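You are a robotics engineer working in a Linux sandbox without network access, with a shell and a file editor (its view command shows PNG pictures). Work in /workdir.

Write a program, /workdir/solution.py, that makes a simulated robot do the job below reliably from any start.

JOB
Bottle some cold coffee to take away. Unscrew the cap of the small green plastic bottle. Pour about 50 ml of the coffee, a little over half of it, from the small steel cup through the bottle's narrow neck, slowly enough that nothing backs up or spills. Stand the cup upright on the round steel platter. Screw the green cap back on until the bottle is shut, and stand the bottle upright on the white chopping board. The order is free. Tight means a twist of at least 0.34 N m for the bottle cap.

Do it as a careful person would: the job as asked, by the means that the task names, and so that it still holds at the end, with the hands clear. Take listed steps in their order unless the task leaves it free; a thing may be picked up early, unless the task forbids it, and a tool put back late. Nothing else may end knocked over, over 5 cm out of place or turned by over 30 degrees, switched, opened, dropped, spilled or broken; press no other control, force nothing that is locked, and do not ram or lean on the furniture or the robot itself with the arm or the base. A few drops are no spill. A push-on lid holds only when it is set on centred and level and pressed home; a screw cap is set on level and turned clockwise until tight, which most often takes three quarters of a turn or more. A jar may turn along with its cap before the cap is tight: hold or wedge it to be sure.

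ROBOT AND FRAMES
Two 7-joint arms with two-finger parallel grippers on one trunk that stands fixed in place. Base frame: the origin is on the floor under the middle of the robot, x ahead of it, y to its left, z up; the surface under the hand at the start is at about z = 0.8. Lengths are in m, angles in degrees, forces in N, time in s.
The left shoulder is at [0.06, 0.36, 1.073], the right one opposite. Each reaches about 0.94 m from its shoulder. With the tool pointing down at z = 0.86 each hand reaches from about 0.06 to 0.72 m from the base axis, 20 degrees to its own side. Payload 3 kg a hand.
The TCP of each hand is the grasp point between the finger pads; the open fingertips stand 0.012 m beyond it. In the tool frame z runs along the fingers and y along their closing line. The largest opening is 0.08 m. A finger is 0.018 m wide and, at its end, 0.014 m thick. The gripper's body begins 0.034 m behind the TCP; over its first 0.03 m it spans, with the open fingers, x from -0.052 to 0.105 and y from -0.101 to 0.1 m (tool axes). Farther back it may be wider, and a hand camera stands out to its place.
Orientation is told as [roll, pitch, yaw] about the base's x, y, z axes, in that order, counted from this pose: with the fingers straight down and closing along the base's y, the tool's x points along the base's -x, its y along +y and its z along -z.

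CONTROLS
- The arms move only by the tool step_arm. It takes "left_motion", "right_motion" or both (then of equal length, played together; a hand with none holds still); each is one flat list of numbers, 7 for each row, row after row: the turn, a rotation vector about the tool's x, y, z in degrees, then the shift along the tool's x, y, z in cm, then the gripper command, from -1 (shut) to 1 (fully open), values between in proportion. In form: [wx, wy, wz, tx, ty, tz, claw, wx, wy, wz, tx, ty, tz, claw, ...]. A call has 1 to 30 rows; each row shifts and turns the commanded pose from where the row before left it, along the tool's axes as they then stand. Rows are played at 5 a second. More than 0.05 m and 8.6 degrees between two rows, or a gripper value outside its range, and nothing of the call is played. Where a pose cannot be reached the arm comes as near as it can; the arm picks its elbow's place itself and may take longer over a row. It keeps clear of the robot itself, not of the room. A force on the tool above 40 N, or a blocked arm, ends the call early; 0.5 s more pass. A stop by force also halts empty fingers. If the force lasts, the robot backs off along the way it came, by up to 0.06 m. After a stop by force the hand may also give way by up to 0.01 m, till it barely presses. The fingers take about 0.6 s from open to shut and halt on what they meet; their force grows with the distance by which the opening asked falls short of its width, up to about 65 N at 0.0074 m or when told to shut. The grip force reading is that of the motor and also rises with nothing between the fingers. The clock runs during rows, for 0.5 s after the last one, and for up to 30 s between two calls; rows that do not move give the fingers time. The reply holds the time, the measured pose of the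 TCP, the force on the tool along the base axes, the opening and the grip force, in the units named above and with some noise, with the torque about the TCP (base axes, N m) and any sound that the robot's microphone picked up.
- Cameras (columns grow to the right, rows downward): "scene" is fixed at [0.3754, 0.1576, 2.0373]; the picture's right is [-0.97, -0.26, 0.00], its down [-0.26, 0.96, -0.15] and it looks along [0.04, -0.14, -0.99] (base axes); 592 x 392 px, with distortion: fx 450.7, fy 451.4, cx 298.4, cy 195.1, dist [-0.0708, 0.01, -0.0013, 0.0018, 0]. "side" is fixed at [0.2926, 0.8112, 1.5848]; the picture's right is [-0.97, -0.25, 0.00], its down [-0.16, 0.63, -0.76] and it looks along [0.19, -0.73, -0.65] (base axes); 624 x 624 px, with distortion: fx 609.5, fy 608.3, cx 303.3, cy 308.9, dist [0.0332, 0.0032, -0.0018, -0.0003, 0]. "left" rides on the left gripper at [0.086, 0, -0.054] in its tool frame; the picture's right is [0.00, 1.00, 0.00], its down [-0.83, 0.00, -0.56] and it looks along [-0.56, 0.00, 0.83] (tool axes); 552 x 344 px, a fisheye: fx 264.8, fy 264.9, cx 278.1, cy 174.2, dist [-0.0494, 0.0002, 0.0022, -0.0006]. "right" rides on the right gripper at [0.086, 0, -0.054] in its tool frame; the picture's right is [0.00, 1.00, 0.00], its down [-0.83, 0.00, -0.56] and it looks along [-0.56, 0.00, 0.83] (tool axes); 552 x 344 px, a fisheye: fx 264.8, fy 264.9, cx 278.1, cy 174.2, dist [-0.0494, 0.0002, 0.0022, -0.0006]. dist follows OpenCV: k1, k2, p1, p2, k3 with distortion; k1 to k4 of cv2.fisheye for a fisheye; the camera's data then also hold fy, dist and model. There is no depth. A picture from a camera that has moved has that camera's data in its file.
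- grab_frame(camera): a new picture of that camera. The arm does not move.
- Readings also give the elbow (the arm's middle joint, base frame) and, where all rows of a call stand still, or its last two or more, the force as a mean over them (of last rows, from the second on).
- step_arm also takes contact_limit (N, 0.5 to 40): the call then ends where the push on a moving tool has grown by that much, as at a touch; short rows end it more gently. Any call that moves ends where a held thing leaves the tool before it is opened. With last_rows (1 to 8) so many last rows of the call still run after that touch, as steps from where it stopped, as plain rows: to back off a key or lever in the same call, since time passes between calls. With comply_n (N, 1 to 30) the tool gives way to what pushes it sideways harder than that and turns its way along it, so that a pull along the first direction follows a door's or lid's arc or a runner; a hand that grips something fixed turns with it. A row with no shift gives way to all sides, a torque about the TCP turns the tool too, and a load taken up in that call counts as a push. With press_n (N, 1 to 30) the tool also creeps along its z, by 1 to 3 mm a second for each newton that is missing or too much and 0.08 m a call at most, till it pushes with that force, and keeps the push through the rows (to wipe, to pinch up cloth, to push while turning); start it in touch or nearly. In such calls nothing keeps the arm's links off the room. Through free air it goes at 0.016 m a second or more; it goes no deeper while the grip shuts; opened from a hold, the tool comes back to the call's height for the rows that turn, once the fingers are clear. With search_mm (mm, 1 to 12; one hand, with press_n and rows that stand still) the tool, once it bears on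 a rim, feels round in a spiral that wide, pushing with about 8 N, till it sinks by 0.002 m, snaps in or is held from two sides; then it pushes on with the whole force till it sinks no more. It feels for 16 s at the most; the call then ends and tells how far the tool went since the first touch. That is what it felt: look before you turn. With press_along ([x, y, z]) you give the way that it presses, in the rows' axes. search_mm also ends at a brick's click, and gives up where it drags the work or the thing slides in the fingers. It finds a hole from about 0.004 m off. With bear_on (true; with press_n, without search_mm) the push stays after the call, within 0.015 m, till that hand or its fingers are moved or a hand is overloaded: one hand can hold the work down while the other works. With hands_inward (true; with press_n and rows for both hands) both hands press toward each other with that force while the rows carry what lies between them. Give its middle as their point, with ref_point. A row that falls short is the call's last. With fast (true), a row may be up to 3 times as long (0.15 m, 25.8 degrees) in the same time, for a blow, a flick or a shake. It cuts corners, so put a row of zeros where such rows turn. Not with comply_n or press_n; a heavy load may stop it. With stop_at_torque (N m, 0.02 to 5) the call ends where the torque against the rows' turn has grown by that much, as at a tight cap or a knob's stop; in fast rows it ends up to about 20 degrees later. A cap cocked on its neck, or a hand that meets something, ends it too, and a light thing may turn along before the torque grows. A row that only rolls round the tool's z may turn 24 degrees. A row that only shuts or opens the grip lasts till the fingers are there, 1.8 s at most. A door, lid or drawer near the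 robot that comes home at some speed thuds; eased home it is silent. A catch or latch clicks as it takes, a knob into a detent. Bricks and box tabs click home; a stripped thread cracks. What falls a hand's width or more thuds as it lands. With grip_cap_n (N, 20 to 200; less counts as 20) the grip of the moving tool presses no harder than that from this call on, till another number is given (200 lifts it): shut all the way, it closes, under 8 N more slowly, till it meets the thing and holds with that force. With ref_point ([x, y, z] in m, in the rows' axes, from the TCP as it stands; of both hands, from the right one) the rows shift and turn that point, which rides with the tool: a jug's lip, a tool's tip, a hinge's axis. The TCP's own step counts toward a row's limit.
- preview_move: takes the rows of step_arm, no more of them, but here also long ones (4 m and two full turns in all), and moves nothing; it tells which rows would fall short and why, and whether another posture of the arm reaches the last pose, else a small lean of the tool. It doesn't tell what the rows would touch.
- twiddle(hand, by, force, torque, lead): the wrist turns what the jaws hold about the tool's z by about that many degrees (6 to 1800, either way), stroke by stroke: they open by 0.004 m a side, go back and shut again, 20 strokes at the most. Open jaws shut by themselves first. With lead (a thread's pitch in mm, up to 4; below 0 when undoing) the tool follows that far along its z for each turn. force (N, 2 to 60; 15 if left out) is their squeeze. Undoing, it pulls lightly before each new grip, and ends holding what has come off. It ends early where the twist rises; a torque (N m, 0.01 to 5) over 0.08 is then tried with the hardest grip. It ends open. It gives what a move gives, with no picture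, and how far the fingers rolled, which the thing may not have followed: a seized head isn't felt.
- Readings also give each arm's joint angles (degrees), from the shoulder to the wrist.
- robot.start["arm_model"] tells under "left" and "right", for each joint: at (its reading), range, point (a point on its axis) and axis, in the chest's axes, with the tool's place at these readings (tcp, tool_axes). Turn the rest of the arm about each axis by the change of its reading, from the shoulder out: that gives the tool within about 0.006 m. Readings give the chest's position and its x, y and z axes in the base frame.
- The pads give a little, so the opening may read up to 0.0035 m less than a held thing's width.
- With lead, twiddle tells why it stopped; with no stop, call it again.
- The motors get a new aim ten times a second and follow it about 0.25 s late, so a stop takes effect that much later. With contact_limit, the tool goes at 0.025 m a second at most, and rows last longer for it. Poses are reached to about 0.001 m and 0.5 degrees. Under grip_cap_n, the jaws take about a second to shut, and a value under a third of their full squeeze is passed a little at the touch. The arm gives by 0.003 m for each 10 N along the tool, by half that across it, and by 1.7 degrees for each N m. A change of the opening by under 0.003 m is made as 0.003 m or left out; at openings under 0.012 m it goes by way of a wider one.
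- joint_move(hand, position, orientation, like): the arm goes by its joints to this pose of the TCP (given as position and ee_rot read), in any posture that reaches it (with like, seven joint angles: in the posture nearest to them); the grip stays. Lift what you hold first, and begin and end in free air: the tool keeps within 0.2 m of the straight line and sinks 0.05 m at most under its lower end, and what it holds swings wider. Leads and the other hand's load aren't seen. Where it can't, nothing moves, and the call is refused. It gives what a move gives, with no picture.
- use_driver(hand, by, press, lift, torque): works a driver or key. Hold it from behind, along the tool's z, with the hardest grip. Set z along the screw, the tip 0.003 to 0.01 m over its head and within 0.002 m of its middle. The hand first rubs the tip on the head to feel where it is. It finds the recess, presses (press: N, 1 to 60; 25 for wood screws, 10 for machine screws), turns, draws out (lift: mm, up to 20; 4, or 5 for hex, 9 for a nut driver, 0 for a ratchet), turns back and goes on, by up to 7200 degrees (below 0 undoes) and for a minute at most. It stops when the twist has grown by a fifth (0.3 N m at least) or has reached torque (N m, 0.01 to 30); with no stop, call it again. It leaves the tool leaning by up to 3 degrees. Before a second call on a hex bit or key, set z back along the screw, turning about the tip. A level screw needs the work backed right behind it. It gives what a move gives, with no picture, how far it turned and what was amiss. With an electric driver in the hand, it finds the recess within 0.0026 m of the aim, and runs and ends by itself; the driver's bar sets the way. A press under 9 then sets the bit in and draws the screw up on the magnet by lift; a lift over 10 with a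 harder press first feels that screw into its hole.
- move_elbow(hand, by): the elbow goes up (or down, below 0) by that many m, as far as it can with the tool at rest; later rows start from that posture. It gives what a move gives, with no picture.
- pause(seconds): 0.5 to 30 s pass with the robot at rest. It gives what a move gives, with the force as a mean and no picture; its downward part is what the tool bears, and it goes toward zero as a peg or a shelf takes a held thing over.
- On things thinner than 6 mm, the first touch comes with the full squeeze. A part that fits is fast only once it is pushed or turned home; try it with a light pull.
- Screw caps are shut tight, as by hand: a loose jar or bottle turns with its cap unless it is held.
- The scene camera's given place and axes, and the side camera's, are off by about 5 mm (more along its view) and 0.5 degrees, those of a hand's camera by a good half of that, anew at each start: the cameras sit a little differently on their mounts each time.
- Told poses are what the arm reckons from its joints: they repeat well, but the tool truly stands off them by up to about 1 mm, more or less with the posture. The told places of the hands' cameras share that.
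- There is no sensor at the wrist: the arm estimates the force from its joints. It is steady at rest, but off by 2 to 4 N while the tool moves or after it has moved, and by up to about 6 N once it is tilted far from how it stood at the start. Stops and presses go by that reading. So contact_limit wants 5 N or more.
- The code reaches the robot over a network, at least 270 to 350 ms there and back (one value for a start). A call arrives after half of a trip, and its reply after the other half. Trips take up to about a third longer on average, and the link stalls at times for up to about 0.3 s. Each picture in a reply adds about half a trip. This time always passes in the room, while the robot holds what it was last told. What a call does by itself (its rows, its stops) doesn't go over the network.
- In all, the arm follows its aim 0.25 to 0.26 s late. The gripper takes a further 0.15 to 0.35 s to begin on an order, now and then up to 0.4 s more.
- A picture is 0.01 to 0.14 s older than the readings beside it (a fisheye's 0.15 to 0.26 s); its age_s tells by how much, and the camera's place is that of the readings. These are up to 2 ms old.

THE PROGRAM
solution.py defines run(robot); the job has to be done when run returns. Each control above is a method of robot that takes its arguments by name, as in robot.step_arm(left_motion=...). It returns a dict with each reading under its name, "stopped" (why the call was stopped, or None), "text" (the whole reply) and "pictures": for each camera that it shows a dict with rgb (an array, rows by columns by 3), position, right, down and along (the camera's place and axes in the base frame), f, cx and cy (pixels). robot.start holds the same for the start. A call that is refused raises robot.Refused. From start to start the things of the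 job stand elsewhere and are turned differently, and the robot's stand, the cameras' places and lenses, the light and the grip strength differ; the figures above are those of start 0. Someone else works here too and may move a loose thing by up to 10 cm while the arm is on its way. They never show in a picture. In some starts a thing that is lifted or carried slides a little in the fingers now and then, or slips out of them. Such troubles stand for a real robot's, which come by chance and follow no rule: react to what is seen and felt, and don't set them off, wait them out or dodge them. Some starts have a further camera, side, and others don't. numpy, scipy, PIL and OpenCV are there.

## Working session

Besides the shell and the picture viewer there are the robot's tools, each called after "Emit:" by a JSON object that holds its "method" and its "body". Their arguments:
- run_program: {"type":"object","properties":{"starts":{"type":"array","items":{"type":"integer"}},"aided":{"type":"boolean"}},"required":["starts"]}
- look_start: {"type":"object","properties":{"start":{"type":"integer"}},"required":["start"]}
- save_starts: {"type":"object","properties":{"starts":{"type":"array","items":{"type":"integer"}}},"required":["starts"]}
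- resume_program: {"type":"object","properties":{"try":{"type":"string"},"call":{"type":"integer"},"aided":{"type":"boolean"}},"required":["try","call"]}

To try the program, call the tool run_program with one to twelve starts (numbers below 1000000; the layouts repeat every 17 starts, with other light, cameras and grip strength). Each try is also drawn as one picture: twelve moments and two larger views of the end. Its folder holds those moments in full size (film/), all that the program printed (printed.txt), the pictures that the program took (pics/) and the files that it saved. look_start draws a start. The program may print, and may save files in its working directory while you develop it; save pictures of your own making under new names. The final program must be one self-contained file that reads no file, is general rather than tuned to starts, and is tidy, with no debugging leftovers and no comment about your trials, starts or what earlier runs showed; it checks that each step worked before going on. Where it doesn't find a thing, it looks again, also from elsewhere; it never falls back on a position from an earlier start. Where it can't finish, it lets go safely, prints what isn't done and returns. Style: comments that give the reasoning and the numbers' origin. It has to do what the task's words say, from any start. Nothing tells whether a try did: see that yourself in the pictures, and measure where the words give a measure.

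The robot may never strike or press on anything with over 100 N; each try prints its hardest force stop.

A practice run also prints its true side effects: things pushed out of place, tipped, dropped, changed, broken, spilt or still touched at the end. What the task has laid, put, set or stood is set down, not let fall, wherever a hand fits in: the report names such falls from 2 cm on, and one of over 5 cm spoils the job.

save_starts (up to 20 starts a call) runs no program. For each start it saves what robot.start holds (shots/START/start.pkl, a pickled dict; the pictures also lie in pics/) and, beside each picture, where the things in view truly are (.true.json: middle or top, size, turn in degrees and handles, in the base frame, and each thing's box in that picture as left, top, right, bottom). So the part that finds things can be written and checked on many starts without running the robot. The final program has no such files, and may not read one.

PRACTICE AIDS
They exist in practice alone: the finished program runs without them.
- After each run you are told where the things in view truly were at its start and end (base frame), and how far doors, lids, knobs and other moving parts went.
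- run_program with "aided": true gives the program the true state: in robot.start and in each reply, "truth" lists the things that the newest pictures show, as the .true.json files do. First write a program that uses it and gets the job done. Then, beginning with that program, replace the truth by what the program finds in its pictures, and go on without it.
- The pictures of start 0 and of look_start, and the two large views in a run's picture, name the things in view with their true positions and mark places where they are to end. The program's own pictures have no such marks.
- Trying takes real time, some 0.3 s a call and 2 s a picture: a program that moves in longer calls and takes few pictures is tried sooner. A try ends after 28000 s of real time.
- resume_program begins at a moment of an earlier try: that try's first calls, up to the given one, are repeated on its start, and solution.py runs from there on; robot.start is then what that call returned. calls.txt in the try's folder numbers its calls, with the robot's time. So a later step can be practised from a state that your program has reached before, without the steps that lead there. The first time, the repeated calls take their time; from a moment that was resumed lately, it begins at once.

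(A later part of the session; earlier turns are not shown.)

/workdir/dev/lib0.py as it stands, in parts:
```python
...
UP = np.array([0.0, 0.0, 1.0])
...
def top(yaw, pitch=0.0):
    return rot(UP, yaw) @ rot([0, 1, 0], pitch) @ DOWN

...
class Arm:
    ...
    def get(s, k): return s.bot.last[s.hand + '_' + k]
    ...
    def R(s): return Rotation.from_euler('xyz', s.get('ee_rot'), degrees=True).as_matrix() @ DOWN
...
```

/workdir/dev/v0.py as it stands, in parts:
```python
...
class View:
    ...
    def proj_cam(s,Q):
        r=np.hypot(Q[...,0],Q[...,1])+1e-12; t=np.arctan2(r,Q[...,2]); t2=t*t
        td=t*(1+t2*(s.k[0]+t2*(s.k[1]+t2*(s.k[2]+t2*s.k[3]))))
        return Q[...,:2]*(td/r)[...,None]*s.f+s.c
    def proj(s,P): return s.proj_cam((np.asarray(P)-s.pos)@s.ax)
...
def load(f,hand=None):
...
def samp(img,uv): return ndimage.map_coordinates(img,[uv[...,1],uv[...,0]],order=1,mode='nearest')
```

```bash
cd /workdir; cat > dev/fing.py <<'E'
from v0 import *
M0=np.array([0.086,0,-0.054]); a=np.arcsin(0.562)
A0=np.column_stack([[0,1,0],[-np.cos(a),0,-np.sin(a)],[-np.sin(a),0,np.cos(a)]])
def fingers(gap,g):
    x1,y1,sl,y2,z2,sl2=g
    P=[];T=[];S=[]
    for s in (-1,1):
        z=np.linspace(-0.004,0.009,14)
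        P.append(np.c_[0*z+x1,s*(gap/2+y1+sl*z),z]); T.append(np.tile([0,0,1.],(14,1))); S+=[s]*14
        x=np.linspace(-0.007,0.006,14)
        P.append(np.c_[x,s*(gap/2+y2+sl2*x),0*x+z2]); T.append(np.tile([1.,0,0],(14,1))); S+=[s]*14
    return np.vstack(P),np.vstack(T),np.array(S)
G0=np.array([0.009,0.0095,0,0.009,-0.007,0])
def pj(v,P,x): return v.proj_cam((P-M0-x[:3]/1000)@(A0@Rotation.from_rotvec(x[3:],degrees=True).as_matrix() if len(x)>3 else A0))
def measure(v,g=G0):
    P,T,S=fingers(v.gap,g); img=ndimage.gaussian_filter(np.log(v.grey+20),0.7)
    uv=pj(v,P,np.zeros(3)); t=pj(v,P+1e-4*T,np.zeros(3))-uv; n=np.c_[-t[:,1],t[:,0]]*S[:,None]; n/=np.linalg.norm(n,axis=1)[:,None]
    gr=np.mgrid[-8:8.1:0.6,-8:8.1:0.6,-8:8.1:0.6].reshape(3,-1).T
    U=v.proj_cam((P[None]-M0-gr[:,None]/1000)@A0)
    sc=np.minimum(samp(img,U+1.5*n)-samp(img,U-1.5*n),0.6).mean(1); x=gr[sc.argmax()]
    img=ndimage.gaussian_filter(v.grey,0.7)
    for it in range(3):
        uv=pj(v,P,x); o=np.arange(-3,3.01,0.1)
        pr=samp(img,uv[:,None]+(o[None,:,None]+0.75)*n[:,None])-samp(img,uv[:,None]+(o[None,:,None]-0.75)*n[:,None])
        w=np.maximum(pr-0.6*pr.max(1,keepdims=True),0)+1e-9; E=uv+n*((w*o).sum(1)/w.sum(1))[:,None]
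        r=optimize.least_squares(lambda x:((pj(v,P,x)-E)*n).sum(1),x,loss='soft_l1',f_scale=0.5); x=r.x
    return x,E,n,np.sqrt((r.fun**2).mean()),sc.max()
if __name__=='__main__':
    known={'left':np.array([0.999,1.1321,-3.9841,-0.1284,-0.1861,-0.0623]),'right':np.array([0.0241,3.7711,0.2721,0.0132,0.3024,-0.1895])}
    D=[]
    for f in ['002_start0/'+x for x in 'b_pre b_mid surveyL surveyR cap_105 cap_held liftedR'.split()]+['003_start0/'+x for x in 'c_mid p00 r0'.split()]:
        v=load(f'runs/{f}.pkl'); x,E,n,e,sc=measure(v); print(f,v.hand,v.gap,x,round(e,2),round(sc,2))
        if 'p00' not in f: D.append((v,E,n))
    def res(g): return np.concatenate([((pj(v,fingers(v.gap,np.r_[0.009,g])[0],known[v.hand])-E)*n).sum(1) for v,E,n in D])
    r=optimize.least_squares(res,G0[1:],x_scale=1e-3); G=np.r_[0.009,r.x]; print(G*1000,r.fun.reshape(len(D),4,-1).mean(2))
    for v,E,n in D: x,E,n,e,sc=measure(v,G); print(v.name,v.hand,v.gap,x,round(e,2),round(sc,2))
    X=[]
    for s in range(20):
        for h in ('left','right'):
            x,E,n,e,sc=measure(load(f'shots/{s}/start.pkl',h),G); X.append(np.r_[x,e,sc])
    X=np.array(X); print(X.mean(0),X.std(0),X.min(0),X.max(0),sep='\n')
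E
python3 dev/fing.py
```

```text
002_start0/b_pre left 0.0799 [ 0.9007  0.0638 -5.7009] 0.52 0.58
002_start0/b_mid left 0.0799 [ 0.8952  0.0592 -5.6975] 0.56 0.58
002_start0/surveyL left 0.0799 [ 0.8028 -0.0157 -5.631 ] 0.51 0.56
002_start0/surveyR right 0.0799 [ 1.056   3.3501 -1.2557] 0.58 0.58
002_start0/cap_105 right 0.0799 [ 1.0507  3.4063 -1.254 ] 0.58 0.58
002_start0/cap_held right 0.0281 [ 1.3001  3.3751 -2.4686] 0.51 0.56
002_start0/liftedR right 0.0281 [ 1.2558  3.3908 -2.4047] 0.31 0.55
003_start0/c_mid left 0.0797 [ 0.7823 -0.028  -5.6429] 0.37 0.56
003_start0/p00 left 0.0549 [ 0.7995  0.0305 -6.0701] 0.7 0.42
003_start0/r0 right 0.0281 [ 1.408   3.3459 -2.4373] 0.71 0.55
[  9.       9.2828 -44.2614   8.2817  -6.1202   6.101 ] [[ 0.9082  1.1164 -1.8075 -1.3696]
 [ 0.9002  1.1296 -1.7877 -1.3889]
 [ 0.9565  1.1313 -2.1312 -1.5934]
 [ 3.1728  1.727  -1.7972 -1.9605]
 [ 3.2673  1.7007 -1.5911 -1.9317]
 [ 3.1413  2.8372 -2.7342 -2.1169]
 [ 3.0426  2.7286 -2.7792 -2.1361]
 [ 0.9973  1.0962 -2.3543 -1.5253]
 [ 3.5494  2.9    -2.6    -2.2326]]
runs/002_start0/b_pre.pkl left 0.0799 [ 0.3709  0.066  -4.0549] 0.3 0.59
runs/002_start0/b_mid.pkl left 0.0799 [ 0.359   0.0623 -4.0516] 0.3 0.59
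runs/002_start0/surveyL.pkl left 0.0799 [ 0.2675 -0.0141 -3.9806] 0.28 0.58
runs/002_start0/surveyR.pkl right 0.0799 [0.5705 3.3042 0.3318] 0.24 0.6
runs/002_start0/cap_105.pkl right 0.0799 [0.5135 3.3642 0.3306] 0.25 0.6
runs/002_start0/cap_held.pkl right 0.0281 [ 0.2652  3.3159 -0.0889] 0.28 0.58
runs/002_start0/liftedR.pkl right 0.0281 [0.2045 3.3225 0.0013] 0.27 0.56
runs/003_start0/c_mid.pkl left 0.0797 [ 0.268  -0.0162 -3.9847] 0.24 0.59
runs/003_start0/r0.pkl right 0.0281 [ 0.2895  3.2793 -0.0434] 0.51 0.57
[-0.0105  0.7143 -1.0631  0.2828  0.5911]
[2.3779 1.6229 3.0468 0.076  0.0097]
[-4.7999 -1.7494 -7.4441  0.1316  0.5537]
[5.9046 4.4844 5.3035 0.4293 0.6   ]
```

```bash
cd /workdir; cat > dev/geo.py <<'E'
from fing import *
G=np.array([9,9.28,-44,8.28,-6.12,0])/1000
X={'left':measure(load('runs/002_start0/b_pre.pkl'),G)[0],'right':measure(load('runs/002_start0/cap_105.pkl'),G)[0]}
def cal(f):
    v=load(f); v.pos=v.p+v.R@(M0+X[v.hand]/1000); v.ax=v.R@A0; return v
def section(v,c,zs,ws):
    d=np.array([*c,0])-v.pos; d[2]=0; d/=np.linalg.norm(d); n=np.cross(d,UP)
    P=np.array([*c,0])+ws[None,:,None]*n+zs[:,None,None]*UP
    uv=v.proj(P).astype(np.float32); return cv2.remap(v.rgb,uv[...,0],uv[...,1],cv2.INTER_CUBIC)
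if __name__=='__main__':
  from PIL import Image,ImageDraw
  ims=[]
  for f,c in [('002_start0/b_pre',(0.523,-0.014)),('002_start0/liftedL',(0.523,-0.014)),('003_start0/r0',(0.523,-0.0145)),('003_start0/c_pre',(0.478,0.149))]:
    v=cal(f'runs/{f}.pkl'); zs=np.arange(0.955,0.79,-0.0002); ws=np.arange(-0.04,0.04,0.0002)
    im=section(v,c,zs,ws); print(f,v.pos)
    if 'c_pre' not in f:
        a=im.astype(float); g=(a[...,1]-np.maximum(a[...,0]*0.8+a[...,2]*0.2,a[...,2]))/(a[...,1]+20)>0.17
        out=[]
        for z in np.arange(0.945,0.8,-0.005):
            i=abs(zs-z).argmin(); l,_=ndimage.label(g[i]); k=np.where(l==l[200])[0]
            out.append(f'{z:.3f}:{(ws[k[-1]]-ws[k[0]])*500:.1f}/{(ws[k[-1]]+ws[k[0]])*500:.1f}')
        print(' '.join(out))
    im=Image.fromarray(im); d=ImageDraw.Draw(im)
    for z in np.arange(0.8,0.951,0.01): y=(0.955-z)/0.0002; d.line((0,y,25,y),fill='red'); d.text((0,y),f'{z:.2f}',fill='yellow'); [d.point((200+50*k+j,y),fill='red') for k in range(-3,4) for j in (-1,0,1)]
    ims.append(np.array(im))
  Image.fromarray(np.hstack(ims)).save('/tmp/m.png')
E
python3 dev/geo.py
```

```text
002_start0/b_pre [ 0.3828 -0.0407  0.9545]
0.945:14.7/-0.1 0.940:14.7/0.1 0.935:14.8/0.2 0.930:13.7/-0.1 0.925:16.5/-2.9 0.920:19.8/0.2 0.915:23.5/0.1 0.910:25.2/-0.2 0.905:27.2/-0.2 0.900:29.0/-0.0 0.895:30.9/0.1 0.890:31.7/0.1 0.885:32.0/-0.0 0.880:32.1/0.1 0.875:32.7/-0.1 0.870:32.8/-0.0 0.865:33.0/-0.2 0.860:33.0/-0.0 0.855:33.3/-0.1 0.850:33.5/-0.1 0.845:33.7/-0.1 0.840:33.4/-0.0 0.835:32.9/0.1 0.830:32.2/0.2 0.825:31.7/0.1 0.820:31.2/-0.0 0.815:30.5/0.1 0.810:29.6/0.2 0.805:29.0/0.2
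002_start0/liftedL [ 0.4721 -0.0247  0.9458]
0.945:39.9/-0.1 0.940:10.9/0.3 0.935:11.5/-0.1 0.930:11.2/0.2 0.925:14.3/0.1 0.920:20.2/-0.2 0.915:23.9/0.1 0.910:26.0/0.2 0.905:28.1/0.3 0.900:30.2/0.4 0.895:32.4/0.4 0.890:34.3/0.3 0.885:36.2/0.4 0.880:37.6/0.4 0.875:38.5/0.5 0.870:39.0/0.6 0.865:39.5/0.3 0.860:39.7/0.1 0.855:39.8/-0.0 0.850:39.9/-0.1 0.845:39.9/-0.1 0.840:39.9/-0.1 0.835:39.9/-0.1 0.830:39.9/-0.1 0.825:39.9/-0.1 0.820:39.9/-0.1 0.815:39.9/-0.1 0.810:39.9/-0.1 0.805:39.9/-0.1
003_start0/r0 [ 0.3201 -0.1143  0.9783]
0.945:39.9/-0.1 0.940:10.6/1.0 0.935:10.8/1.0 0.930:10.9/1.1 0.925:13.2/1.8 0.920:18.1/1.1 0.915:22.3/1.5 0.910:24.3/1.3 0.905:21.7/5.7 0.900:28.4/1.0 0.895:30.9/0.3 0.890:31.7/0.5 0.885:31.7/0.7 0.880:31.7/0.7 0.875:31.8/0.8 0.870:32.1/1.1 0.865:32.2/0.8 0.860:32.1/1.3 0.855:32.9/1.3 0.850:32.9/1.1 0.845:33.1/1.1 0.840:32.7/1.3 0.835:31.9/1.3 0.830:31.1/1.7 0.825:30.8/1.4 0.820:30.2/1.6 0.815:29.4/1.6 0.810:29.0/1.6 0.805:28.8/1.2
003_start0/c_pre [0.4967 0.2532 0.9654]
```

View /tmp/m.png

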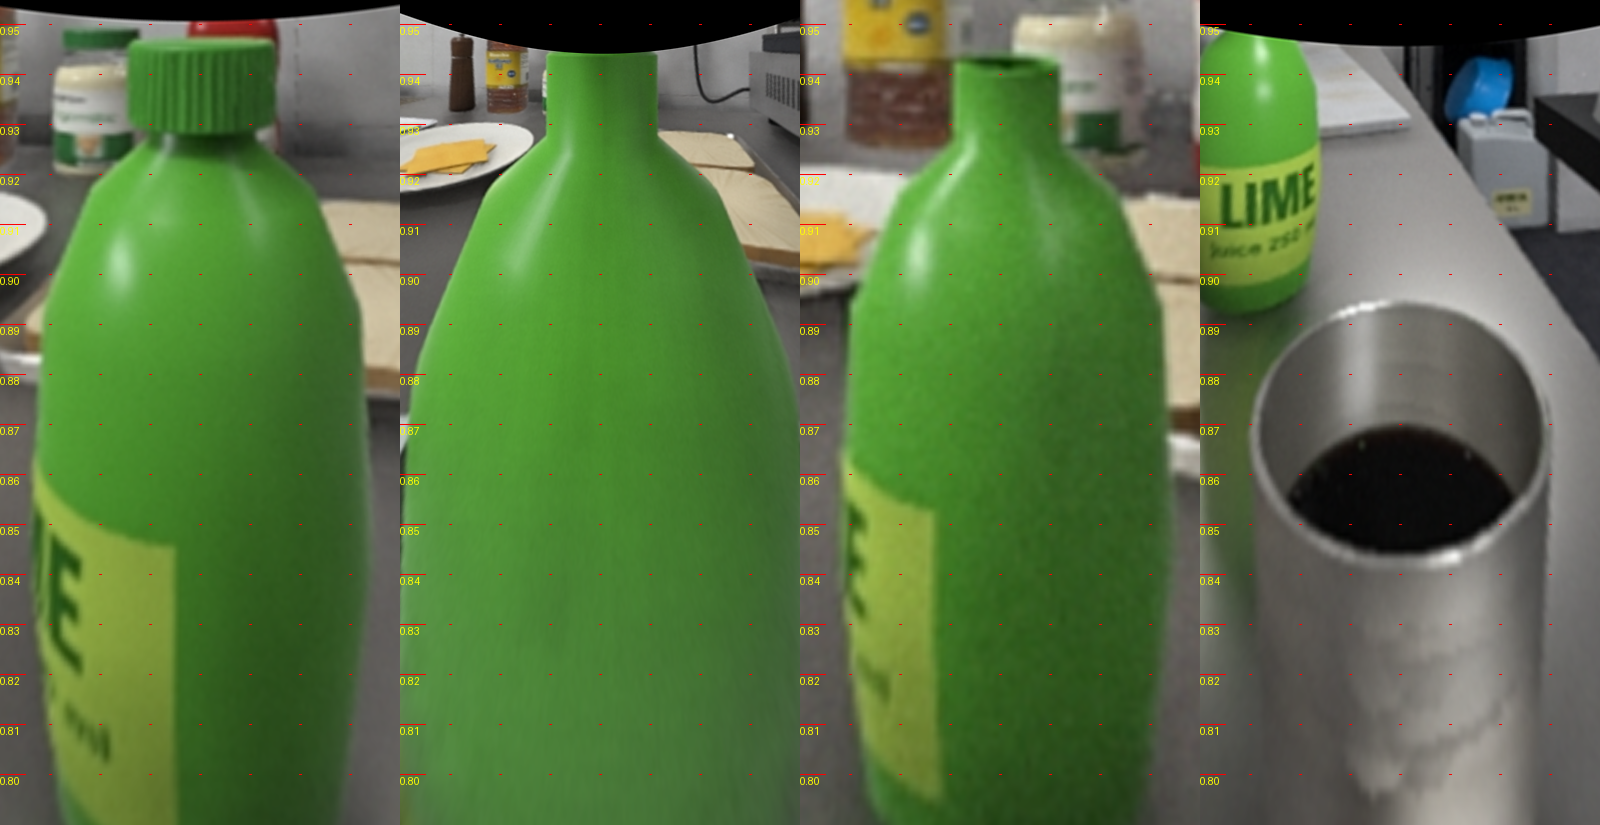

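```bash
mkdir -p /workdir/src; cd /workdir; cat > src/a_base.py <<'E'
import cv2
import numpy as np
from scipy import ndimage, optimize
from scipy.spatial.transform import Rotation

# ---------------------------------------------------------------- shapes (m)
# The counter's height and the hand's measures are those of the robot's
# description. The things' shapes are measured in close hand-camera pictures.
COUNTER = 0.8
# Round things are given as (radius, height) from the foot up.
BODY = [(0, 0), (0.025, 0), (0.028, 0.008), (0.0325, 0.05), (0.031, 0.095),
        (0.021, 0.118), (0.0107, 0.127)]
BOTTLE_RADIUS = 0.0325
NECK_RADIUS, BORE_RADIUS = 0.0107, 0.0093
NECK_FOOT, MOUTH = 0.127, 0.143
CAP_RADIUS, CAP_HEIGHT, CAP_SEAT = 0.0145, 0.0165, 0.130
CAP = [(0, 0), (CAP_RADIUS, 0), (CAP_RADIUS, CAP_HEIGHT - 0.001),
       (CAP_RADIUS - 0.001, CAP_HEIGHT), (0, CAP_HEIGHT)]
OPEN_BOTTLE = BODY + [(NECK_RADIUS, MOUTH), (0, MOUTH)]
SHUT_BOTTLE = BODY + [(NECK_RADIUS, CAP_SEAT)] + [(r, CAP_SEAT + z) for r, z in CAP[1:]]
CUP_HEIGHT, CUP_RIM = 0.075, 0.0277
CUP_INNER = [(0.0240, 0.002), (0.0270, 0.075)]

UP = np.array([0.0, 0.0, 1.0])
FINGERS_DOWN = np.diag([-1.0, 1.0, -1.0])
CAMERA_PLACE = np.array([0.086, 0.0, -0.054])
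CAMERA_AXES = np.array([[0, 1, 0], [-0.827, 0, -0.562], [-0.562, 0, 0.827]]).T


# ------------------------------------------------------------------ geometry
def unit(v):
    return v / (np.linalg.norm(v, axis=-1, keepdims=True) + 1e-12)


def turn(vector):
    """The rotation matrix of a rotation vector in degrees."""
    return cv2.Rodrigues(np.radians(np.asarray(vector, float)))[0]


def turn_vector(matrix):
    return Rotation.from_matrix(matrix).as_rotvec(degrees=True)


def level(heading):
    """Level unit vectors at these headings (degrees from x toward y)."""
    h = np.radians(heading)
    return np.stack([np.cos(h), np.sin(h), 0 * h], -1)


def heading_of(v):
    return np.degrees(np.arctan2(v[1], v[0]))


def apart(a, b):
    """The distance of two places as seen from above."""
    return np.linalg.norm(np.asarray(a)[..., :2] - np.asarray(b)[..., :2], axis=-1)


def at_height(place, z):
    return np.array([place[0], place[1], z])


def sideways(heading, dip):
    """Tool axes: fingers toward heading and dip degrees down, camera on top."""
    ahead, d = level(heading), np.radians(dip)
    z = np.cos(d) * ahead - np.sin(d) * UP
    x = np.sin(d) * ahead + np.cos(d) * UP
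    return np.column_stack([x, np.cross(z, x), z])


def downward(yaw, pitch=0.0):
    """Tool axes: fingers down, the camera looking toward the heading yaw."""
    return turn([0, 0, yaw]) @ turn([0, pitch, 0]) @ FINGERS_DOWN


# ------------------------------------------------------------------ pictures
def sample(image, uv):
    return ndimage.map_coordinates(image, [uv[..., 1], uv[..., 0]], order=1, mode="nearest")


class View:
    """A hand camera's fisheye picture with the pose that it was taken from."""

    def __init__(self, picture, tool_place, tool_axes, gap, mount):
        rgb = picture["rgb"].astype(np.float32)
        self.rgb = cv2.GaussianBlur(rgb, (0, 0), 0.7)
        self.grey = self.rgb.mean(2)
        # These weights make grey, bread and cheese all read near nought.
        self.green = self.rgb @ np.float32([-0.7, 1.0, -0.3])
        self.focal = np.array([picture["f"], picture["fy"]])
        self.centre = np.array([picture["cx"], picture["cy"]])
        self.lens = np.r_[np.asarray(picture["dist"])[::-1], 1.0]
        self.tool_place, self.tool_axes, self.gap = tool_place, tool_axes, gap
        self.place = tool_place + tool_axes @ mount
        self.axes = tool_axes @ CAMERA_AXES

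    def project(self, points):
        q = (points - self.place) @ self.axes
        angle = np.arctan2(np.hypot(q[..., 0], q[..., 1]), q[..., 2])
        radius = angle * np.polyval(self.lens, np.minimum(angle, 1.6) ** 2)
        return unit(q[..., :2]) * radius[..., None] * self.focal + self.centre

    def rays(self, uv):
        m = (np.asarray(uv, float) - self.centre) / self.focal
        radius = angle = np.linalg.norm(m, axis=-1, keepdims=True)
        for _ in range(8):
            angle = radius / np.polyval(self.lens, angle ** 2)
        return np.concatenate([unit(m) * np.sin(angle), np.cos(angle)], -1) @ self.axes.T

    def on_plane(self, uv, z):
        rays = self.rays(uv)
        return self.place + rays * (z - self.place[2]) / np.minimum(rays[..., 2:], -1e-3)

    def from_tool(self, points):
        return self.tool_place + np.asarray(points) @ self.tool_axes.T

    def within(self, uv):
        """Which pixels lie in the picture and in the lens's lit circle."""
        rows, columns = self.grey.shape
        return ((uv[..., 0] > 1) & (uv[..., 0] < columns - 2) & (uv[..., 1] > 1)
                & (uv[..., 1] < rows - 2)
                & (np.linalg.norm(uv - self.centre, axis=-1) < 0.485 * columns))

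    def normals(self, points, along, outward):
        """The pixels of points on an edge, and the edge's outward normals there."""
        uv = self.project(points)
        t = self.project(points + 1e-4 * along) - uv
        n = unit(np.stack([-t[..., 1], t[..., 0]], -1))
        side = (n * (self.project(points + 1e-4 * outward) - uv)).sum(-1, keepdims=True)
        return uv, np.where(side < 0, -n, n)


def falling(image, half=0.8):
    """Edge response: by how much the image falls along the normal."""
    return lambda uv, n: sample(image, uv - half * n) - sample(image, uv + half * n)


def ridge(image, half):
    """Line response: by how much the image stands above both its sides."""
    return lambda uv, n: sample(image, uv) - np.maximum(sample(image, uv - half * n),
                                                        sample(image, uv + half * n))


def snap(view, points, along, outward, response, reach, least):
    """Seek the edge within reach pixels of each model point.

    Returns the edge pixels, their normals and which of them are clear."""
    uv, n = view.normals(points, along, outward)
    offsets = np.arange(-reach, reach + 0.01, 0.25)
    r = response(uv[:, None] + offsets[:, None] * n[:, None], n[:, None])
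    peak, best = r.max(1), offsets[r.argmax(1)]
    weight = (np.maximum(r - 0.7 * peak[:, None], 1e-9)
              * (abs(offsets - best[:, None]) < 1.6))
    found = uv + n * (weight @ offsets / weight.sum(1))[:, None]
    return found, n, (peak > least) & (abs(best) < reach - 0.1) & view.within(found)


def fit_edges(edges, guess, spread, reaches):
    """Fit a model's numbers to the edges in pictures, coarse to fine.

    edges(x, reach) yields (view, points as a function of x, snap's result).
    spread is how far each number may plausibly be from its guess. Returns the
    numbers and, for each edge, the share of it that was seen where it belongs."""
    guess, spread = np.asarray(guess, float), np.asarray(spread, float)
    x = guess

    def misses(y, seen):
        return [((view.project(points(y)) - uv) * n).sum(1) * clear
                for view, points, (uv, n, clear) in seen]

    for reach in reaches:
        seen = list(edges(x, reach))
        for _ in range(3):
            # Cauchy weights; neighbouring points share their errors, hence 0.5.
            weight = 0.5 / np.sqrt(1 + (np.concatenate(misses(x, seen)) / (0.3 * reach)) ** 2)
            x = guess + spread * optimize.least_squares(
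                lambda u: np.r_[weight * np.concatenate(misses(guess + spread * u, seen)), 0.4 * u],
                (x - guess) / spread, method="lm", max_nfev=40).x
    return x, [float(np.mean(found[2] & (abs(m) < 1.2))) if len(m) else 0.0
               for m, (_, _, found) in zip(misses(x, seen), seen)]


def outline(profile, eye):
    """Points, tangents and normals on a round thing's outline as seen from eye,
    in the thing's own axes: lines along its walls and arcs on its creases."""
    profile = np.asarray(profile, float)
    sides = np.diff(profile, axis=0)
    faces = unit(sides[:, ::-1] * [1, -1])
    reach, bearing = np.hypot(eye[0], eye[1]) + 1e-9, heading_of(eye)
    parts = []
    for start, side, (n_r, n_z) in zip(profile, sides, faces):
        if abs(n_r) < 1e-3:
            continue
        cosine = (start[0] + n_z / n_r * (start[1] - eye[2])) / reach
        if abs(cosine) < 1:
            count = int(np.linalg.norm(side) / 0.002) + 1
            r, z = (start + np.outer((np.arange(count) + 0.5) / count, side)).T
            for out in level(bearing + np.degrees(np.arccos(cosine)) * np.array([-1, 1])):
                parts.append([np.outer(r, out) + np.outer(z, UP),
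                              np.tile(unit(side[0] * out + side[1] * UP), (count, 1)),
                              np.tile(n_r * out + n_z * UP, (count, 1))])
    for (r, z), below, above in zip(profile[1:-1], faces, faces[1:]):
        if below[0] * above[1] <= below[1] * above[0]:
            continue
        out = level(np.arange(0, 360, np.degrees(0.002 / r)))
        ring = r * out + z * UP
        a, b = below[0] * out + below[1] * UP, above[0] * out + above[1] * UP
        rim = (a * (eye - ring)).sum(1) * (b * (eye - ring)).sum(1) < 0
        parts.append([ring[rim], np.cross(UP, out)[rim], unit(a + b)[rim]])
    return [np.vstack(part) for part in zip(*parts)]


def find_mount(view):
    """Where the camera truly sits on the hand, from the open fingers in its picture.

    Each black pad meets its pale finger in two straight edges that no background
    can spoil. The camera's small turn is left in: it counts for nothing at the
    fingers, where it matters most. Returns None if the edges don't show."""
    points, along, inward = [], [], []
    z, x = np.linspace(-0.004, 0.009, 14), np.linspace(-0.007, 0.006, 14)
    for side in (-1, 1):
        points += [np.c_[0 * z + 0.009, side * (view.gap / 2 + 0.00928 - 0.044 * z), z],
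                   np.c_[x, 0 * x + side * (view.gap / 2 + 0.00828), 0 * x - 0.00612]]
        along += [[0, 0, 1]] * 14 + [[1, 0, 0]] * 14
        inward += [[0, -side, 0]] * 28
    axes = view.tool_axes
    points, along, inward = view.from_tool(np.vstack(points)), along @ axes.T, inward @ axes.T
    # The mount is off by about 3 mm; search over three times that.
    shifts = np.mgrid[-14:15, -14:15, -14:15].reshape(3, -1).T * 0.00075
    n = view.normals(points[::2], along[::2], inward[::2])[1]
    contrast = falling(np.log(view.grey + 20), 1.5)(
        view.project(points[::2] - (shifts @ axes.T)[:, None]), n)

    def placed(shift):
        return points - axes @ shift

    def edges(shift, reach):
        yield view, placed, snap(view, placed(shift), along, inward, falling(view.grey), reach, 4)

    shift, (share,) = fit_edges(edges, shifts[np.minimum(contrast, 0.6).mean(1).argmax()],
                                [0.003] * 3, (3, 3))
    return axes.T @ (view.place - view.tool_place) + shift if share > 0.8 else None


def fit_bottle(views, profile, foot, reaches=(12, 6, 3, 3)):
    """The foot of an upright green thing from its outline, and the share seen of it."""
    def edges(x, reach):
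        for view in views:
            points, along, outward = outline(profile, view.place - x)
            yield view, points.__add__, snap(view, points + x, along, outward,
                                             falling(view.green), reach, 5)

    foot, shares = fit_edges(edges, foot, [0.01, 0.01, 0.0005], reaches)
    return foot, float(np.mean(shares))

E
cat > dev/t.py <<'E'
import sys,glob,os,pickle,time
sys.path.insert(0,'/workdir')
exec(''.join(open(f).read() for f in sorted(glob.glob('/workdir/src/[a-z]_*.py'))))
from PIL import Image,ImageDraw
np.set_printoptions(precision=4,suppress=True,linewidth=200)
def load(f,mounts=None,hand=None):
    d=pickle.load(open(f,'rb'))
    if 'pictures' in d: pic=d['pictures'][hand]; last=d
    else:
        pic,last=d['pic'],d['last']
        hand=min(('left','right'),key=lambda h:abs(np.linalg.norm(np.array(last[h+'_position'])-pic['position'])-0.1015))
    m=d.get('mount') if mounts is None else mounts[hand]
    v=View(pic,np.array(last[hand+'_position']),Rotation.from_euler('xyz',last[hand+'_ee_rot'],degrees=True).as_matrix()@FINGERS_DOWN,last[hand+'_finger_gap'],CAMERA_PLACE if m is None else m)
    v.hand=hand; v.truth=d.get('truth'); v.name=os.path.basename(f)[:-4]; v.raw=pic['rgb']; v.last=last
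    return v
def over(v,sets,box=None,k=3,label=''):
    box=box or (0,0,552,344)
    im=Image.fromarray(v.raw).crop(box).resize((int((box[2]-box[0])*k),int((box[3]-box[1])*k)),Image.BICUBIC); d=ImageDraw.Draw(im)
    for P,c in sets:
        for u in (v.project(np.asarray(P))+0.5-box[:2])*k: d.rectangle((u[0]-.5,u[1]-.5,u[0]+.5,u[1]+.5),fill=c)
    d.text((2,2),v.name+' '+label,fill='yellow'); return im
def sheet(ims,cols,out='/tmp/m.png'):
    w=max(i.width for i in ims);h=max(i.height for i in ims)
    W=Image.new('RGB',(cols*w,((len(ims)+cols-1)//cols)*h))
    for i,im in enumerate(ims): W.paste(im,((i%cols)*w,(i//cols)*h))
    W.save(out)
E
cat > dev/g2.py <<'E'
exec(open('/workdir/dev/t.py').read())
t=time.time(); M={'left':find_mount(load('runs/002_start0/b_pre.pkl')),'right':find_mount(load('runs/002_start0/cap_105.pkl'))}; print(M,time.time()-t)
for f,pr in [('002_start0/'+x,SHUT_BOTTLE) for x in 'surveyL surveyR b_high b_mid b_pre b_held cap_105 cap_098'.split()]+[('003_start0/'+x,OPEN_BOTTLE) for x in 'open1 c_high c_mid c_lift p00 p30 p45 r0'.split()]+[('002_start0/liftedR',OPEN_BOTTLE)]:
    v=load(f'runs/{f}.pkl',M); t=time.time(); x,s=fit_bottle([v],pr,[0.525,-0.012,0.8]); print(f,x,round(s,2),round(time.time()-t,2))
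# cup: rim radius and height
ring=level(np.arange(0,360,4.)); tang=np.cross(UP,ring)
V=[load(f'runs/003_start0/{f}.pkl',M) for f in 'c_high c_mid c_pre c_at'.split()]
def edges(x,reach):
    for v in V:
        pl=lambda y:y[:3]+y[3]*ring
        yield v,pl,snap(v,pl(x),tang,ring,ridge(v.grey,max(1.8,0.33/np.linalg.norm(v.place-x[:3]))),reach,3)
x,s=fit_edges(edges,[0.478,0.149,0.875,0.0277],[.01,.01,.01,.002],(6,3,3)); print(x,s)
def edges2(y,reach):
    for v in V:
        k=(ring@unit(x[:3]-at_height(v.place,x[2])))>(0.5 if v.name=='c_pre' else 0.1)
        pl=lambda y,k=k:np.r_[x[:2],y[0]]+y[1]*ring[k]
        yield v,pl,snap(v,pl(y),tang[k],-ring[k],falling(v.grey),reach,5)
y,s=fit_edges(edges2,[0.846,0.026],[.01,.002],(10,6,3,3)); print(y,s)
ims=[]
for v in V[1:]:
    u=v.project(x[:3]).astype(int); h={'c_mid':50,'c_pre':66,'c_at':100}[v.name]
    ims.append(over(v,[(x[:3]+x[3]*ring,'red'),(np.r_[x[:2],y[0]]+y[1]*ring,'cyan')],(u[0]-h,u[1]-h,u[0]+h,u[1]+h),265/h))
sheet(ims,3)
E
python3 dev/g2.py
```

```text
{'left': array([ 0.0864,  0.0001, -0.0581]), 'right': array([ 0.0865,  0.0034, -0.0537])} 0.31314873695373535
002_start0/surveyL [ 0.5221 -0.0137  0.7991] 0.83 0.04
002_start0/surveyR [ 0.5248 -0.015   0.8001] 0.84 0.05
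002_start0/b_high [ 0.5223 -0.0143  0.801 ] 0.82 0.02
002_start0/b_mid [ 0.5217 -0.0148  0.8006] 0.88 0.02
002_start0/b_pre [ 0.5217 -0.0145  0.8007] 0.91 0.02
002_start0/b_held [ 0.522  -0.0146  0.8008] 0.51 0.03
002_start0/cap_105 [ 0.5223 -0.0154  0.8003] 0.53 0.03
002_start0/cap_098 [ 0.5226 -0.0145  0.8009] 0.49 0.02
003_start0/open1 [ 0.5215 -0.0152  0.8011] 0.95 0.02
003_start0/c_high [ 0.5223 -0.0169  0.7992] 0.97 0.02
003_start0/c_mid [ 0.5221 -0.0187  0.7994] 1.0 0.02
003_start0/c_lift [ 0.5225 -0.0158  0.7993] 0.73 0.02
003_start0/p00 [ 0.5231 -0.0152  0.8002] 0.17 0.02
003_start0/p30 [ 0.5226 -0.0147  0.7999] 0.3 0.02
003_start0/p45 [ 0.5228 -0.0148  0.7998] 0.49 0.02
003_start0/r0 [ 0.5226 -0.0161  0.7996] 0.91 0.02
002_start0/liftedR [ 0.5224 -0.015   0.801 ] 0.82 0.02
[0.4783 0.1498 0.8757 0.0281] [0.5111111111111111, 0.6666666666666666, 0.6111111111111112, 0.7777777777777778]
[0.8477 0.0257] [1.0, 0.9767441860465116, 1.0, 0.9285714285714286]
```

View /tmp/m.png

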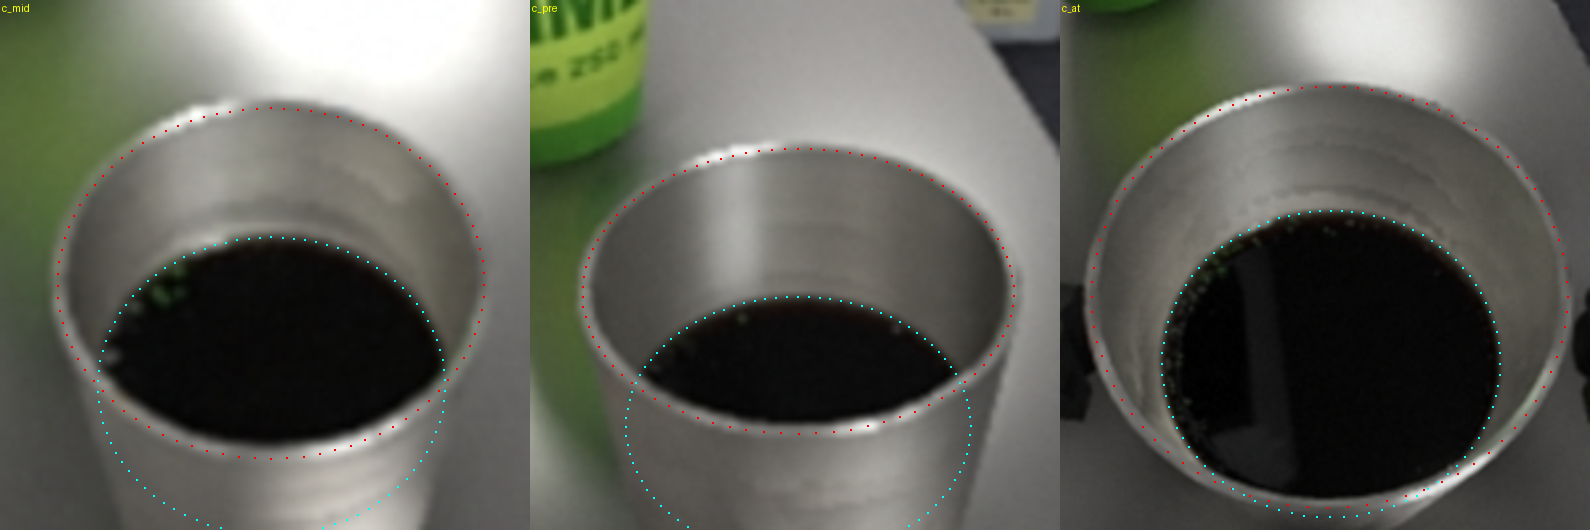

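```bash
cd /workdir; python3 - <<'E'
s=open('src/a_base.py').read()
s=s.replace('''CUP_HEIGHT, CUP_RIM = 0.075, 0.0277
CUP_INNER = [(0.0240, 0.002), (0.0270, 0.075)]
''','''CUP_HEIGHT, CUP_RADIUS, CUP_RIM = 0.075, 0.029, 0.0281   # CUP_RIM: the bead's crest
CUP_BORE, CUP_TAPER, CUP_DEPTH = 0.0272, 0.05, 0.073     # inside: top radius, slope, depth
''')
open('src/a_base.py','w').write(s)
E
cat > src/b_cup.py <<'E'

RING = level(np.arange(0.0, 360.0, 4.0))


class Cup:
    """The cup by its rim's middle and its axes (z up its axis), and the height of
    the coffee's level surface above that middle."""

    def __init__(self, rim, axes, surface):
        self.rim, self.axes, self.surface = rim, axes, surface
        self.axis = axes[:, 2]
        self.out = RING @ axes.T

    @property
    def tilt(self):
        return np.degrees(np.arccos(min(self.axis[2], 1.0)))

    def bead(self):
        return self.rim + CUP_RIM * self.out

    def shore(self):
        """The line in which the coffee meets the wall."""
        rise = self.out[:, 2:]
        depth = (CUP_BORE * rise - self.surface) / (CUP_TAPER * rise + self.axis[2])
        return self.rim + (CUP_BORE - CUP_TAPER * depth) * self.out - depth * self.axis

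    def shore_seen(self, eye):
        """Which points of the shore lie on the wall and show through the opening,
        and there the shore's tangents and the way toward the coffee."""
        shore = self.shore()
        depth = (self.rim - shore) @ self.axis
        sight = eye - shore
        through = shore + sight * (depth / (sight @ self.axis))[:, None] - self.rim
        seen = ((depth > 0.002) & (depth < CUP_DEPTH - 0.004)
                & (np.linalg.norm(through, axis=1) < CUP_BORE - 0.001))
        along = unit(np.roll(shore, -1, 0) - np.roll(shore, 1, 0))[seen]
        return seen, along, np.cross(UP, along)

    def volume(self):
        """The coffee in ml, summed over slices across the axis."""
        depth = (np.arange(300) + 0.5) * CUP_DEPTH / 300
        radius = CUP_BORE - CUP_TAPER * depth
        lean = max(np.hypot(self.axis[0], self.axis[1]), 0.01)
        chord = np.clip((self.surface + depth * self.axis[2]) / (lean * radius), -1, 1)
        area = radius ** 2 * (np.arccos(-chord) + chord * np.sqrt(1 - chord ** 2))
        return 1e6 * CUP_DEPTH * area.mean()


def bead_response(view, rim):
    # The bead is 1.7 mm wide; its sides are sampled just clear of it.
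    return ridge(view.grey, max(1.8, 0.0014 * view.focal[0] / np.linalg.norm(view.place - rim)))


def fit_cup(view, pose, guess, spread):
    """Fit the rim, then the coffee's shore too. pose(x) gives the rim's middle and
    the axes. Returns the cup, x and the shares seen of the rim and of the shore."""
    def cup_of(x):
        return Cup(*pose(x[:-1]), x[-1])

    def rim_edge(x, reach):
        cup = cup_of(x)
        yield view, lambda y: cup_of(y).bead(), snap(
            view, cup.bead(), np.cross(cup.axis, cup.out), cup.out,
            bead_response(view, cup.rim), reach, 3)

    def both_edges(x, reach):
        yield from rim_edge(x, reach)
        cup = cup_of(x)
        seen, along, inward = cup.shore_seen(view.place)
        yield view, lambda y: cup_of(y).shore()[seen], snap(
            view, cup.shore()[seen], along, inward, falling(view.grey), reach, 5)

    def shore_contrast(surface):
        cup = Cup(*pose(x[:-1]), surface)
        seen, along, inward = cup.shore_seen(view.place)
        if seen.sum() < 12:
            return 0.0
        return darkening(*view.normals(cup.shore()[seen], along, inward)).mean()

    darkening = falling(np.log(view.grey + 20), 1.5)
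    spread = np.r_[spread, 0.003]
    x, _ = fit_edges(rim_edge, np.r_[guess, 0.0], spread, (8, 4, 3))
    x[-1] = max(np.arange(-0.068, -0.004, 0.0005), key=shore_contrast)
    x, shares = fit_edges(both_edges, x, spread, (3, 3))
    return cup_of(x), x[:-1], shares

E
cat > dev/g3.py <<'E'
exec(open('/workdir/dev/t.py').read())
M={'left':np.array([ 0.0864,  0.0001, -0.0581]),'right':np.array([ 0.0865,  0.0034, -0.0537])}
A=sideways(0,15).T
V=[load(f'runs/003_start0/{f}.pkl',M) for f in 'c_held c_lift p00 p30 p35 p39 p42 p45 p48 p51 p54 p57 p60 p63 p66 back40 back0'.split()]
for CUP_BORE,CUP_TAPER in [(0.0272,0.05),(0.0272,0.04),(0.0268,0.04),(0.0275,0.06)]:
  ims=[];out=[]
  for v in V:
    pose=lambda x:(v.from_tool(x[:3]),v.tool_axes@A@turn([x[3],x[4],0]))
    t=time.time();c,x,s=fit_cup(v,pose,np.r_[A@[0,0,0.027]+[0,0,0.005],0,0],[.003,.0005,.003,0.2,0.2])
    if CUP_TAPER==0.05: print(v.name,x[:3]*1000,x[3:].round(2),np.round(s,2),round(c.tilt,1),round(c.volume(),1),'head',round((c.surface+CUP_BORE*np.sin(np.radians(c.tilt)))*1000,2),'lip',c.bead()[0],round(time.time()-t,2))
    out.append(f'{c.volume():.1f}/{s[1]:.2f}')
    if v.name in('p45','p66','back0'): ims.append(over(v,[(c.bead(),'red'),(c.shore()[c.shore_seen(v.place)[0]],'cyan')],(178,140,378,340),2.65))
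  print(CUP_BORE,CUP_TAPER,*out)
  if CUP_TAPER==0.05: sheet(ims,3)
E
python3 dev/g3.py; sed -n '1,3p;68,76p' runs/003_start0/calls.txt; grep -n "step_arm left" runs/003_start0/printed.txt | sed -n '9,14p' | cut -c1-90
```

```text
c_held [26.924   0.0657 -2.4867] [ 0.04 -0.06] [0.77 0.95] 0.1 85.6 head -28.22 lip [0.4726 0.122  0.8755] 0.08
c_lift [26.9214  0.1184 -2.4086] [0.26 0.1 ] [0.73 1.  ] 0.4 85.5 head -28.11 lip [0.4733 0.1209 0.9849] 0.12
p00 [27.1133  0.1742 -2.4781] [0.16 0.15] [0.6 1. ] 0.4 85.2 head -28.26 lip [0.5314 0.0352 0.9839] 0.13
p30 [26.9902  0.0329 -2.3334] [-0.07  0.13] [0.89 0.92] 30.0 83.1 head -12.07 lip [0.5251 0.001  0.9692] 0.08
p35 [26.975   0.0543 -2.3689] [-0.04  0.13] [0.86 0.9 ] 34.9 82.4 head -9.1 lip [ 0.5234 -0.009   0.9589] 0.08
p39 [27.0226 -0.0129 -2.4352] [-0.07  0.12] [0.77 0.77] 39.1 81.8 head -6.49 lip [ 0.5232 -0.0091  0.9572] 0.07
p42 [27.0293  0.0508 -2.6076] [-0.05 -0.05] [0.71 0.82] 41.8 81.2 head -4.93 lip [ 0.5233 -0.0091  0.9574] 0.08
p45 [27.0736 -0.0098 -2.7739] [-0.11 -0.14] [0.69 0.79] 45.0 80.7 head -2.89 lip [ 0.5233 -0.0087  0.9554] 0.08
p48 [27.0616  0.0158 -2.8014] [-0.07 -0.22] [0.7  0.81] 48.0 80.7 head -0.8 lip [ 0.5241 -0.0087  0.9549] 0.08
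p51 [27.1446 -0.0012 -2.9293] [-0.14 -0.27] [0.6 0.9] 50.6 78.2 head 0.25 lip [ 0.523  -0.0099  0.9552] 0.08
p54 [27.0455  0.024  -2.7808] [ 0.02 -0.27] [0.58 0.84] 53.8 71.7 head 0.61 lip [ 0.5237 -0.0089  0.9534] 0.08
p57 [27.1657 -0.0349 -2.8278] [-0.07 -0.17] [0.58 0.75] 56.8 63.4 head 0.55 lip [ 0.5238 -0.0091  0.9527] 0.07
p60 [27.1774 -0.0571 -2.8635] [-0.04 -0.21] [0.54 0.75] 60.0 51.7 head -0.22 lip [ 0.5233 -0.0095  0.9525] 0.07
p63 [27.1904  0.003  -2.7245] [-0.08 -0.08] [0.58 0.85] 62.6 47.6 head 0.67 lip [ 0.5229 -0.0098  0.9513] 0.07
p66 [27.1406 -0.084  -2.7407] [-0.04 -0.02] [0.5  0.75] 66.0 39.5 head 0.93 lip [ 0.5239 -0.0092  0.9513] 0.07
back40 [27.1576  0.0283 -2.5453] [-0.06  0.21] [0.77 0.96] 40.4 40.6 head -21.35 lip [ 0.5237 -0.0057  0.9599] 0.07
back0 [27.1457  0.1708 -2.5124] [ 0.22 -0.02] [0.61 0.98] 0.4 44.6 head -48.47 lip [0.5327 0.0463 0.9837] 0.07
0.0272 0.05 85.6/0.95 85.5/1.00 85.2/1.00 83.1/0.92 82.4/0.90 81.8/0.77 81.2/0.82 80.7/0.79 80.7/0.81 78.2/0.90 71.7/0.84 63.4/0.75 51.7/0.75 47.6/0.85 39.5/0.75 40.6/0.96 44.6/0.98
0.0272 0.04 87.8/0.98 87.7/1.00 87.4/1.00 85.5/0.93 84.9/0.95 84.2/0.85 83.6/0.88 83.4/0.92 82.5/0.98 80.4/0.94 72.9/0.84 63.7/0.87 53.1/0.83 48.1/0.93 38.6/0.88 40.7/1.00 44.1/1.00
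0.0268 0.04 86.9/0.95 86.8/1.00 86.5/1.00 84.7/0.93 84.1/0.90 83.6/0.78 83.0/0.83 82.7/0.80 82.3/0.94 80.2/0.94 73.2/0.85 64.6/0.79 53.5/0.84 48.6/0.91 39.6/0.81 41.4/0.98 44.9/0.98
0.0275 0.06 84.1/0.97 84.1/1.00 83.8/1.00 81.4/0.92 80.6/0.89 80.0/0.76 79.3/0.79 78.7/0.75 78.5/0.78 76.8/0.81 71.2/0.77 62.2/0.74 51.0/0.58 48.5/0.70 39.3/0.60 40.0/0.85 44.5/0.98
1 1.7 s step_arm
2 2.1 s grab_frame
3 3.9 s step_arm
68 109.2 s grab_frame
69 109.7 s grab_frame
70 113.4 s step_arm
71 113.8 s grab_frame
72 114.3 s grab_frame
73 117.5 s step_arm
74 117.9 s grab_frame
75 118.4 s grab_frame
76 121.2 s step_arm
28:21 step_arm left  t 100.4   [0.479, 0.1532, 0.9584] [-4.2, 3.8, -1.6] [0.31, -0.38, 0.3
30:23 step_arm left  t 103.6   [0.5372, 0.0675, 0.9573] [-4.7, 3.1, -0.3] [0.47, -0.47, 0.
32:26 step_arm left  t 108.9   [0.5324, 0.0421, 0.9625] [-2.1, 3.1, -0.9] [0.03, -0.5, 0.1
34:29 step_arm left  t 113.4   [0.5309, 0.0324, 0.9558] [-2.1, 3.5, -1.4] [-0.17, -0.57, 0
37:32 step_arm left  t 117.5   [0.5307, 0.0325, 0.9571] [-2.4, 2.1, -3.3] [-0.08, -0.33, 0
40:35 step_arm left  t 121.2   [0.5307, 0.0324, 0.9591] [-1.7, 1.1, -2.1] [0.07, -0.2, 0.2
```

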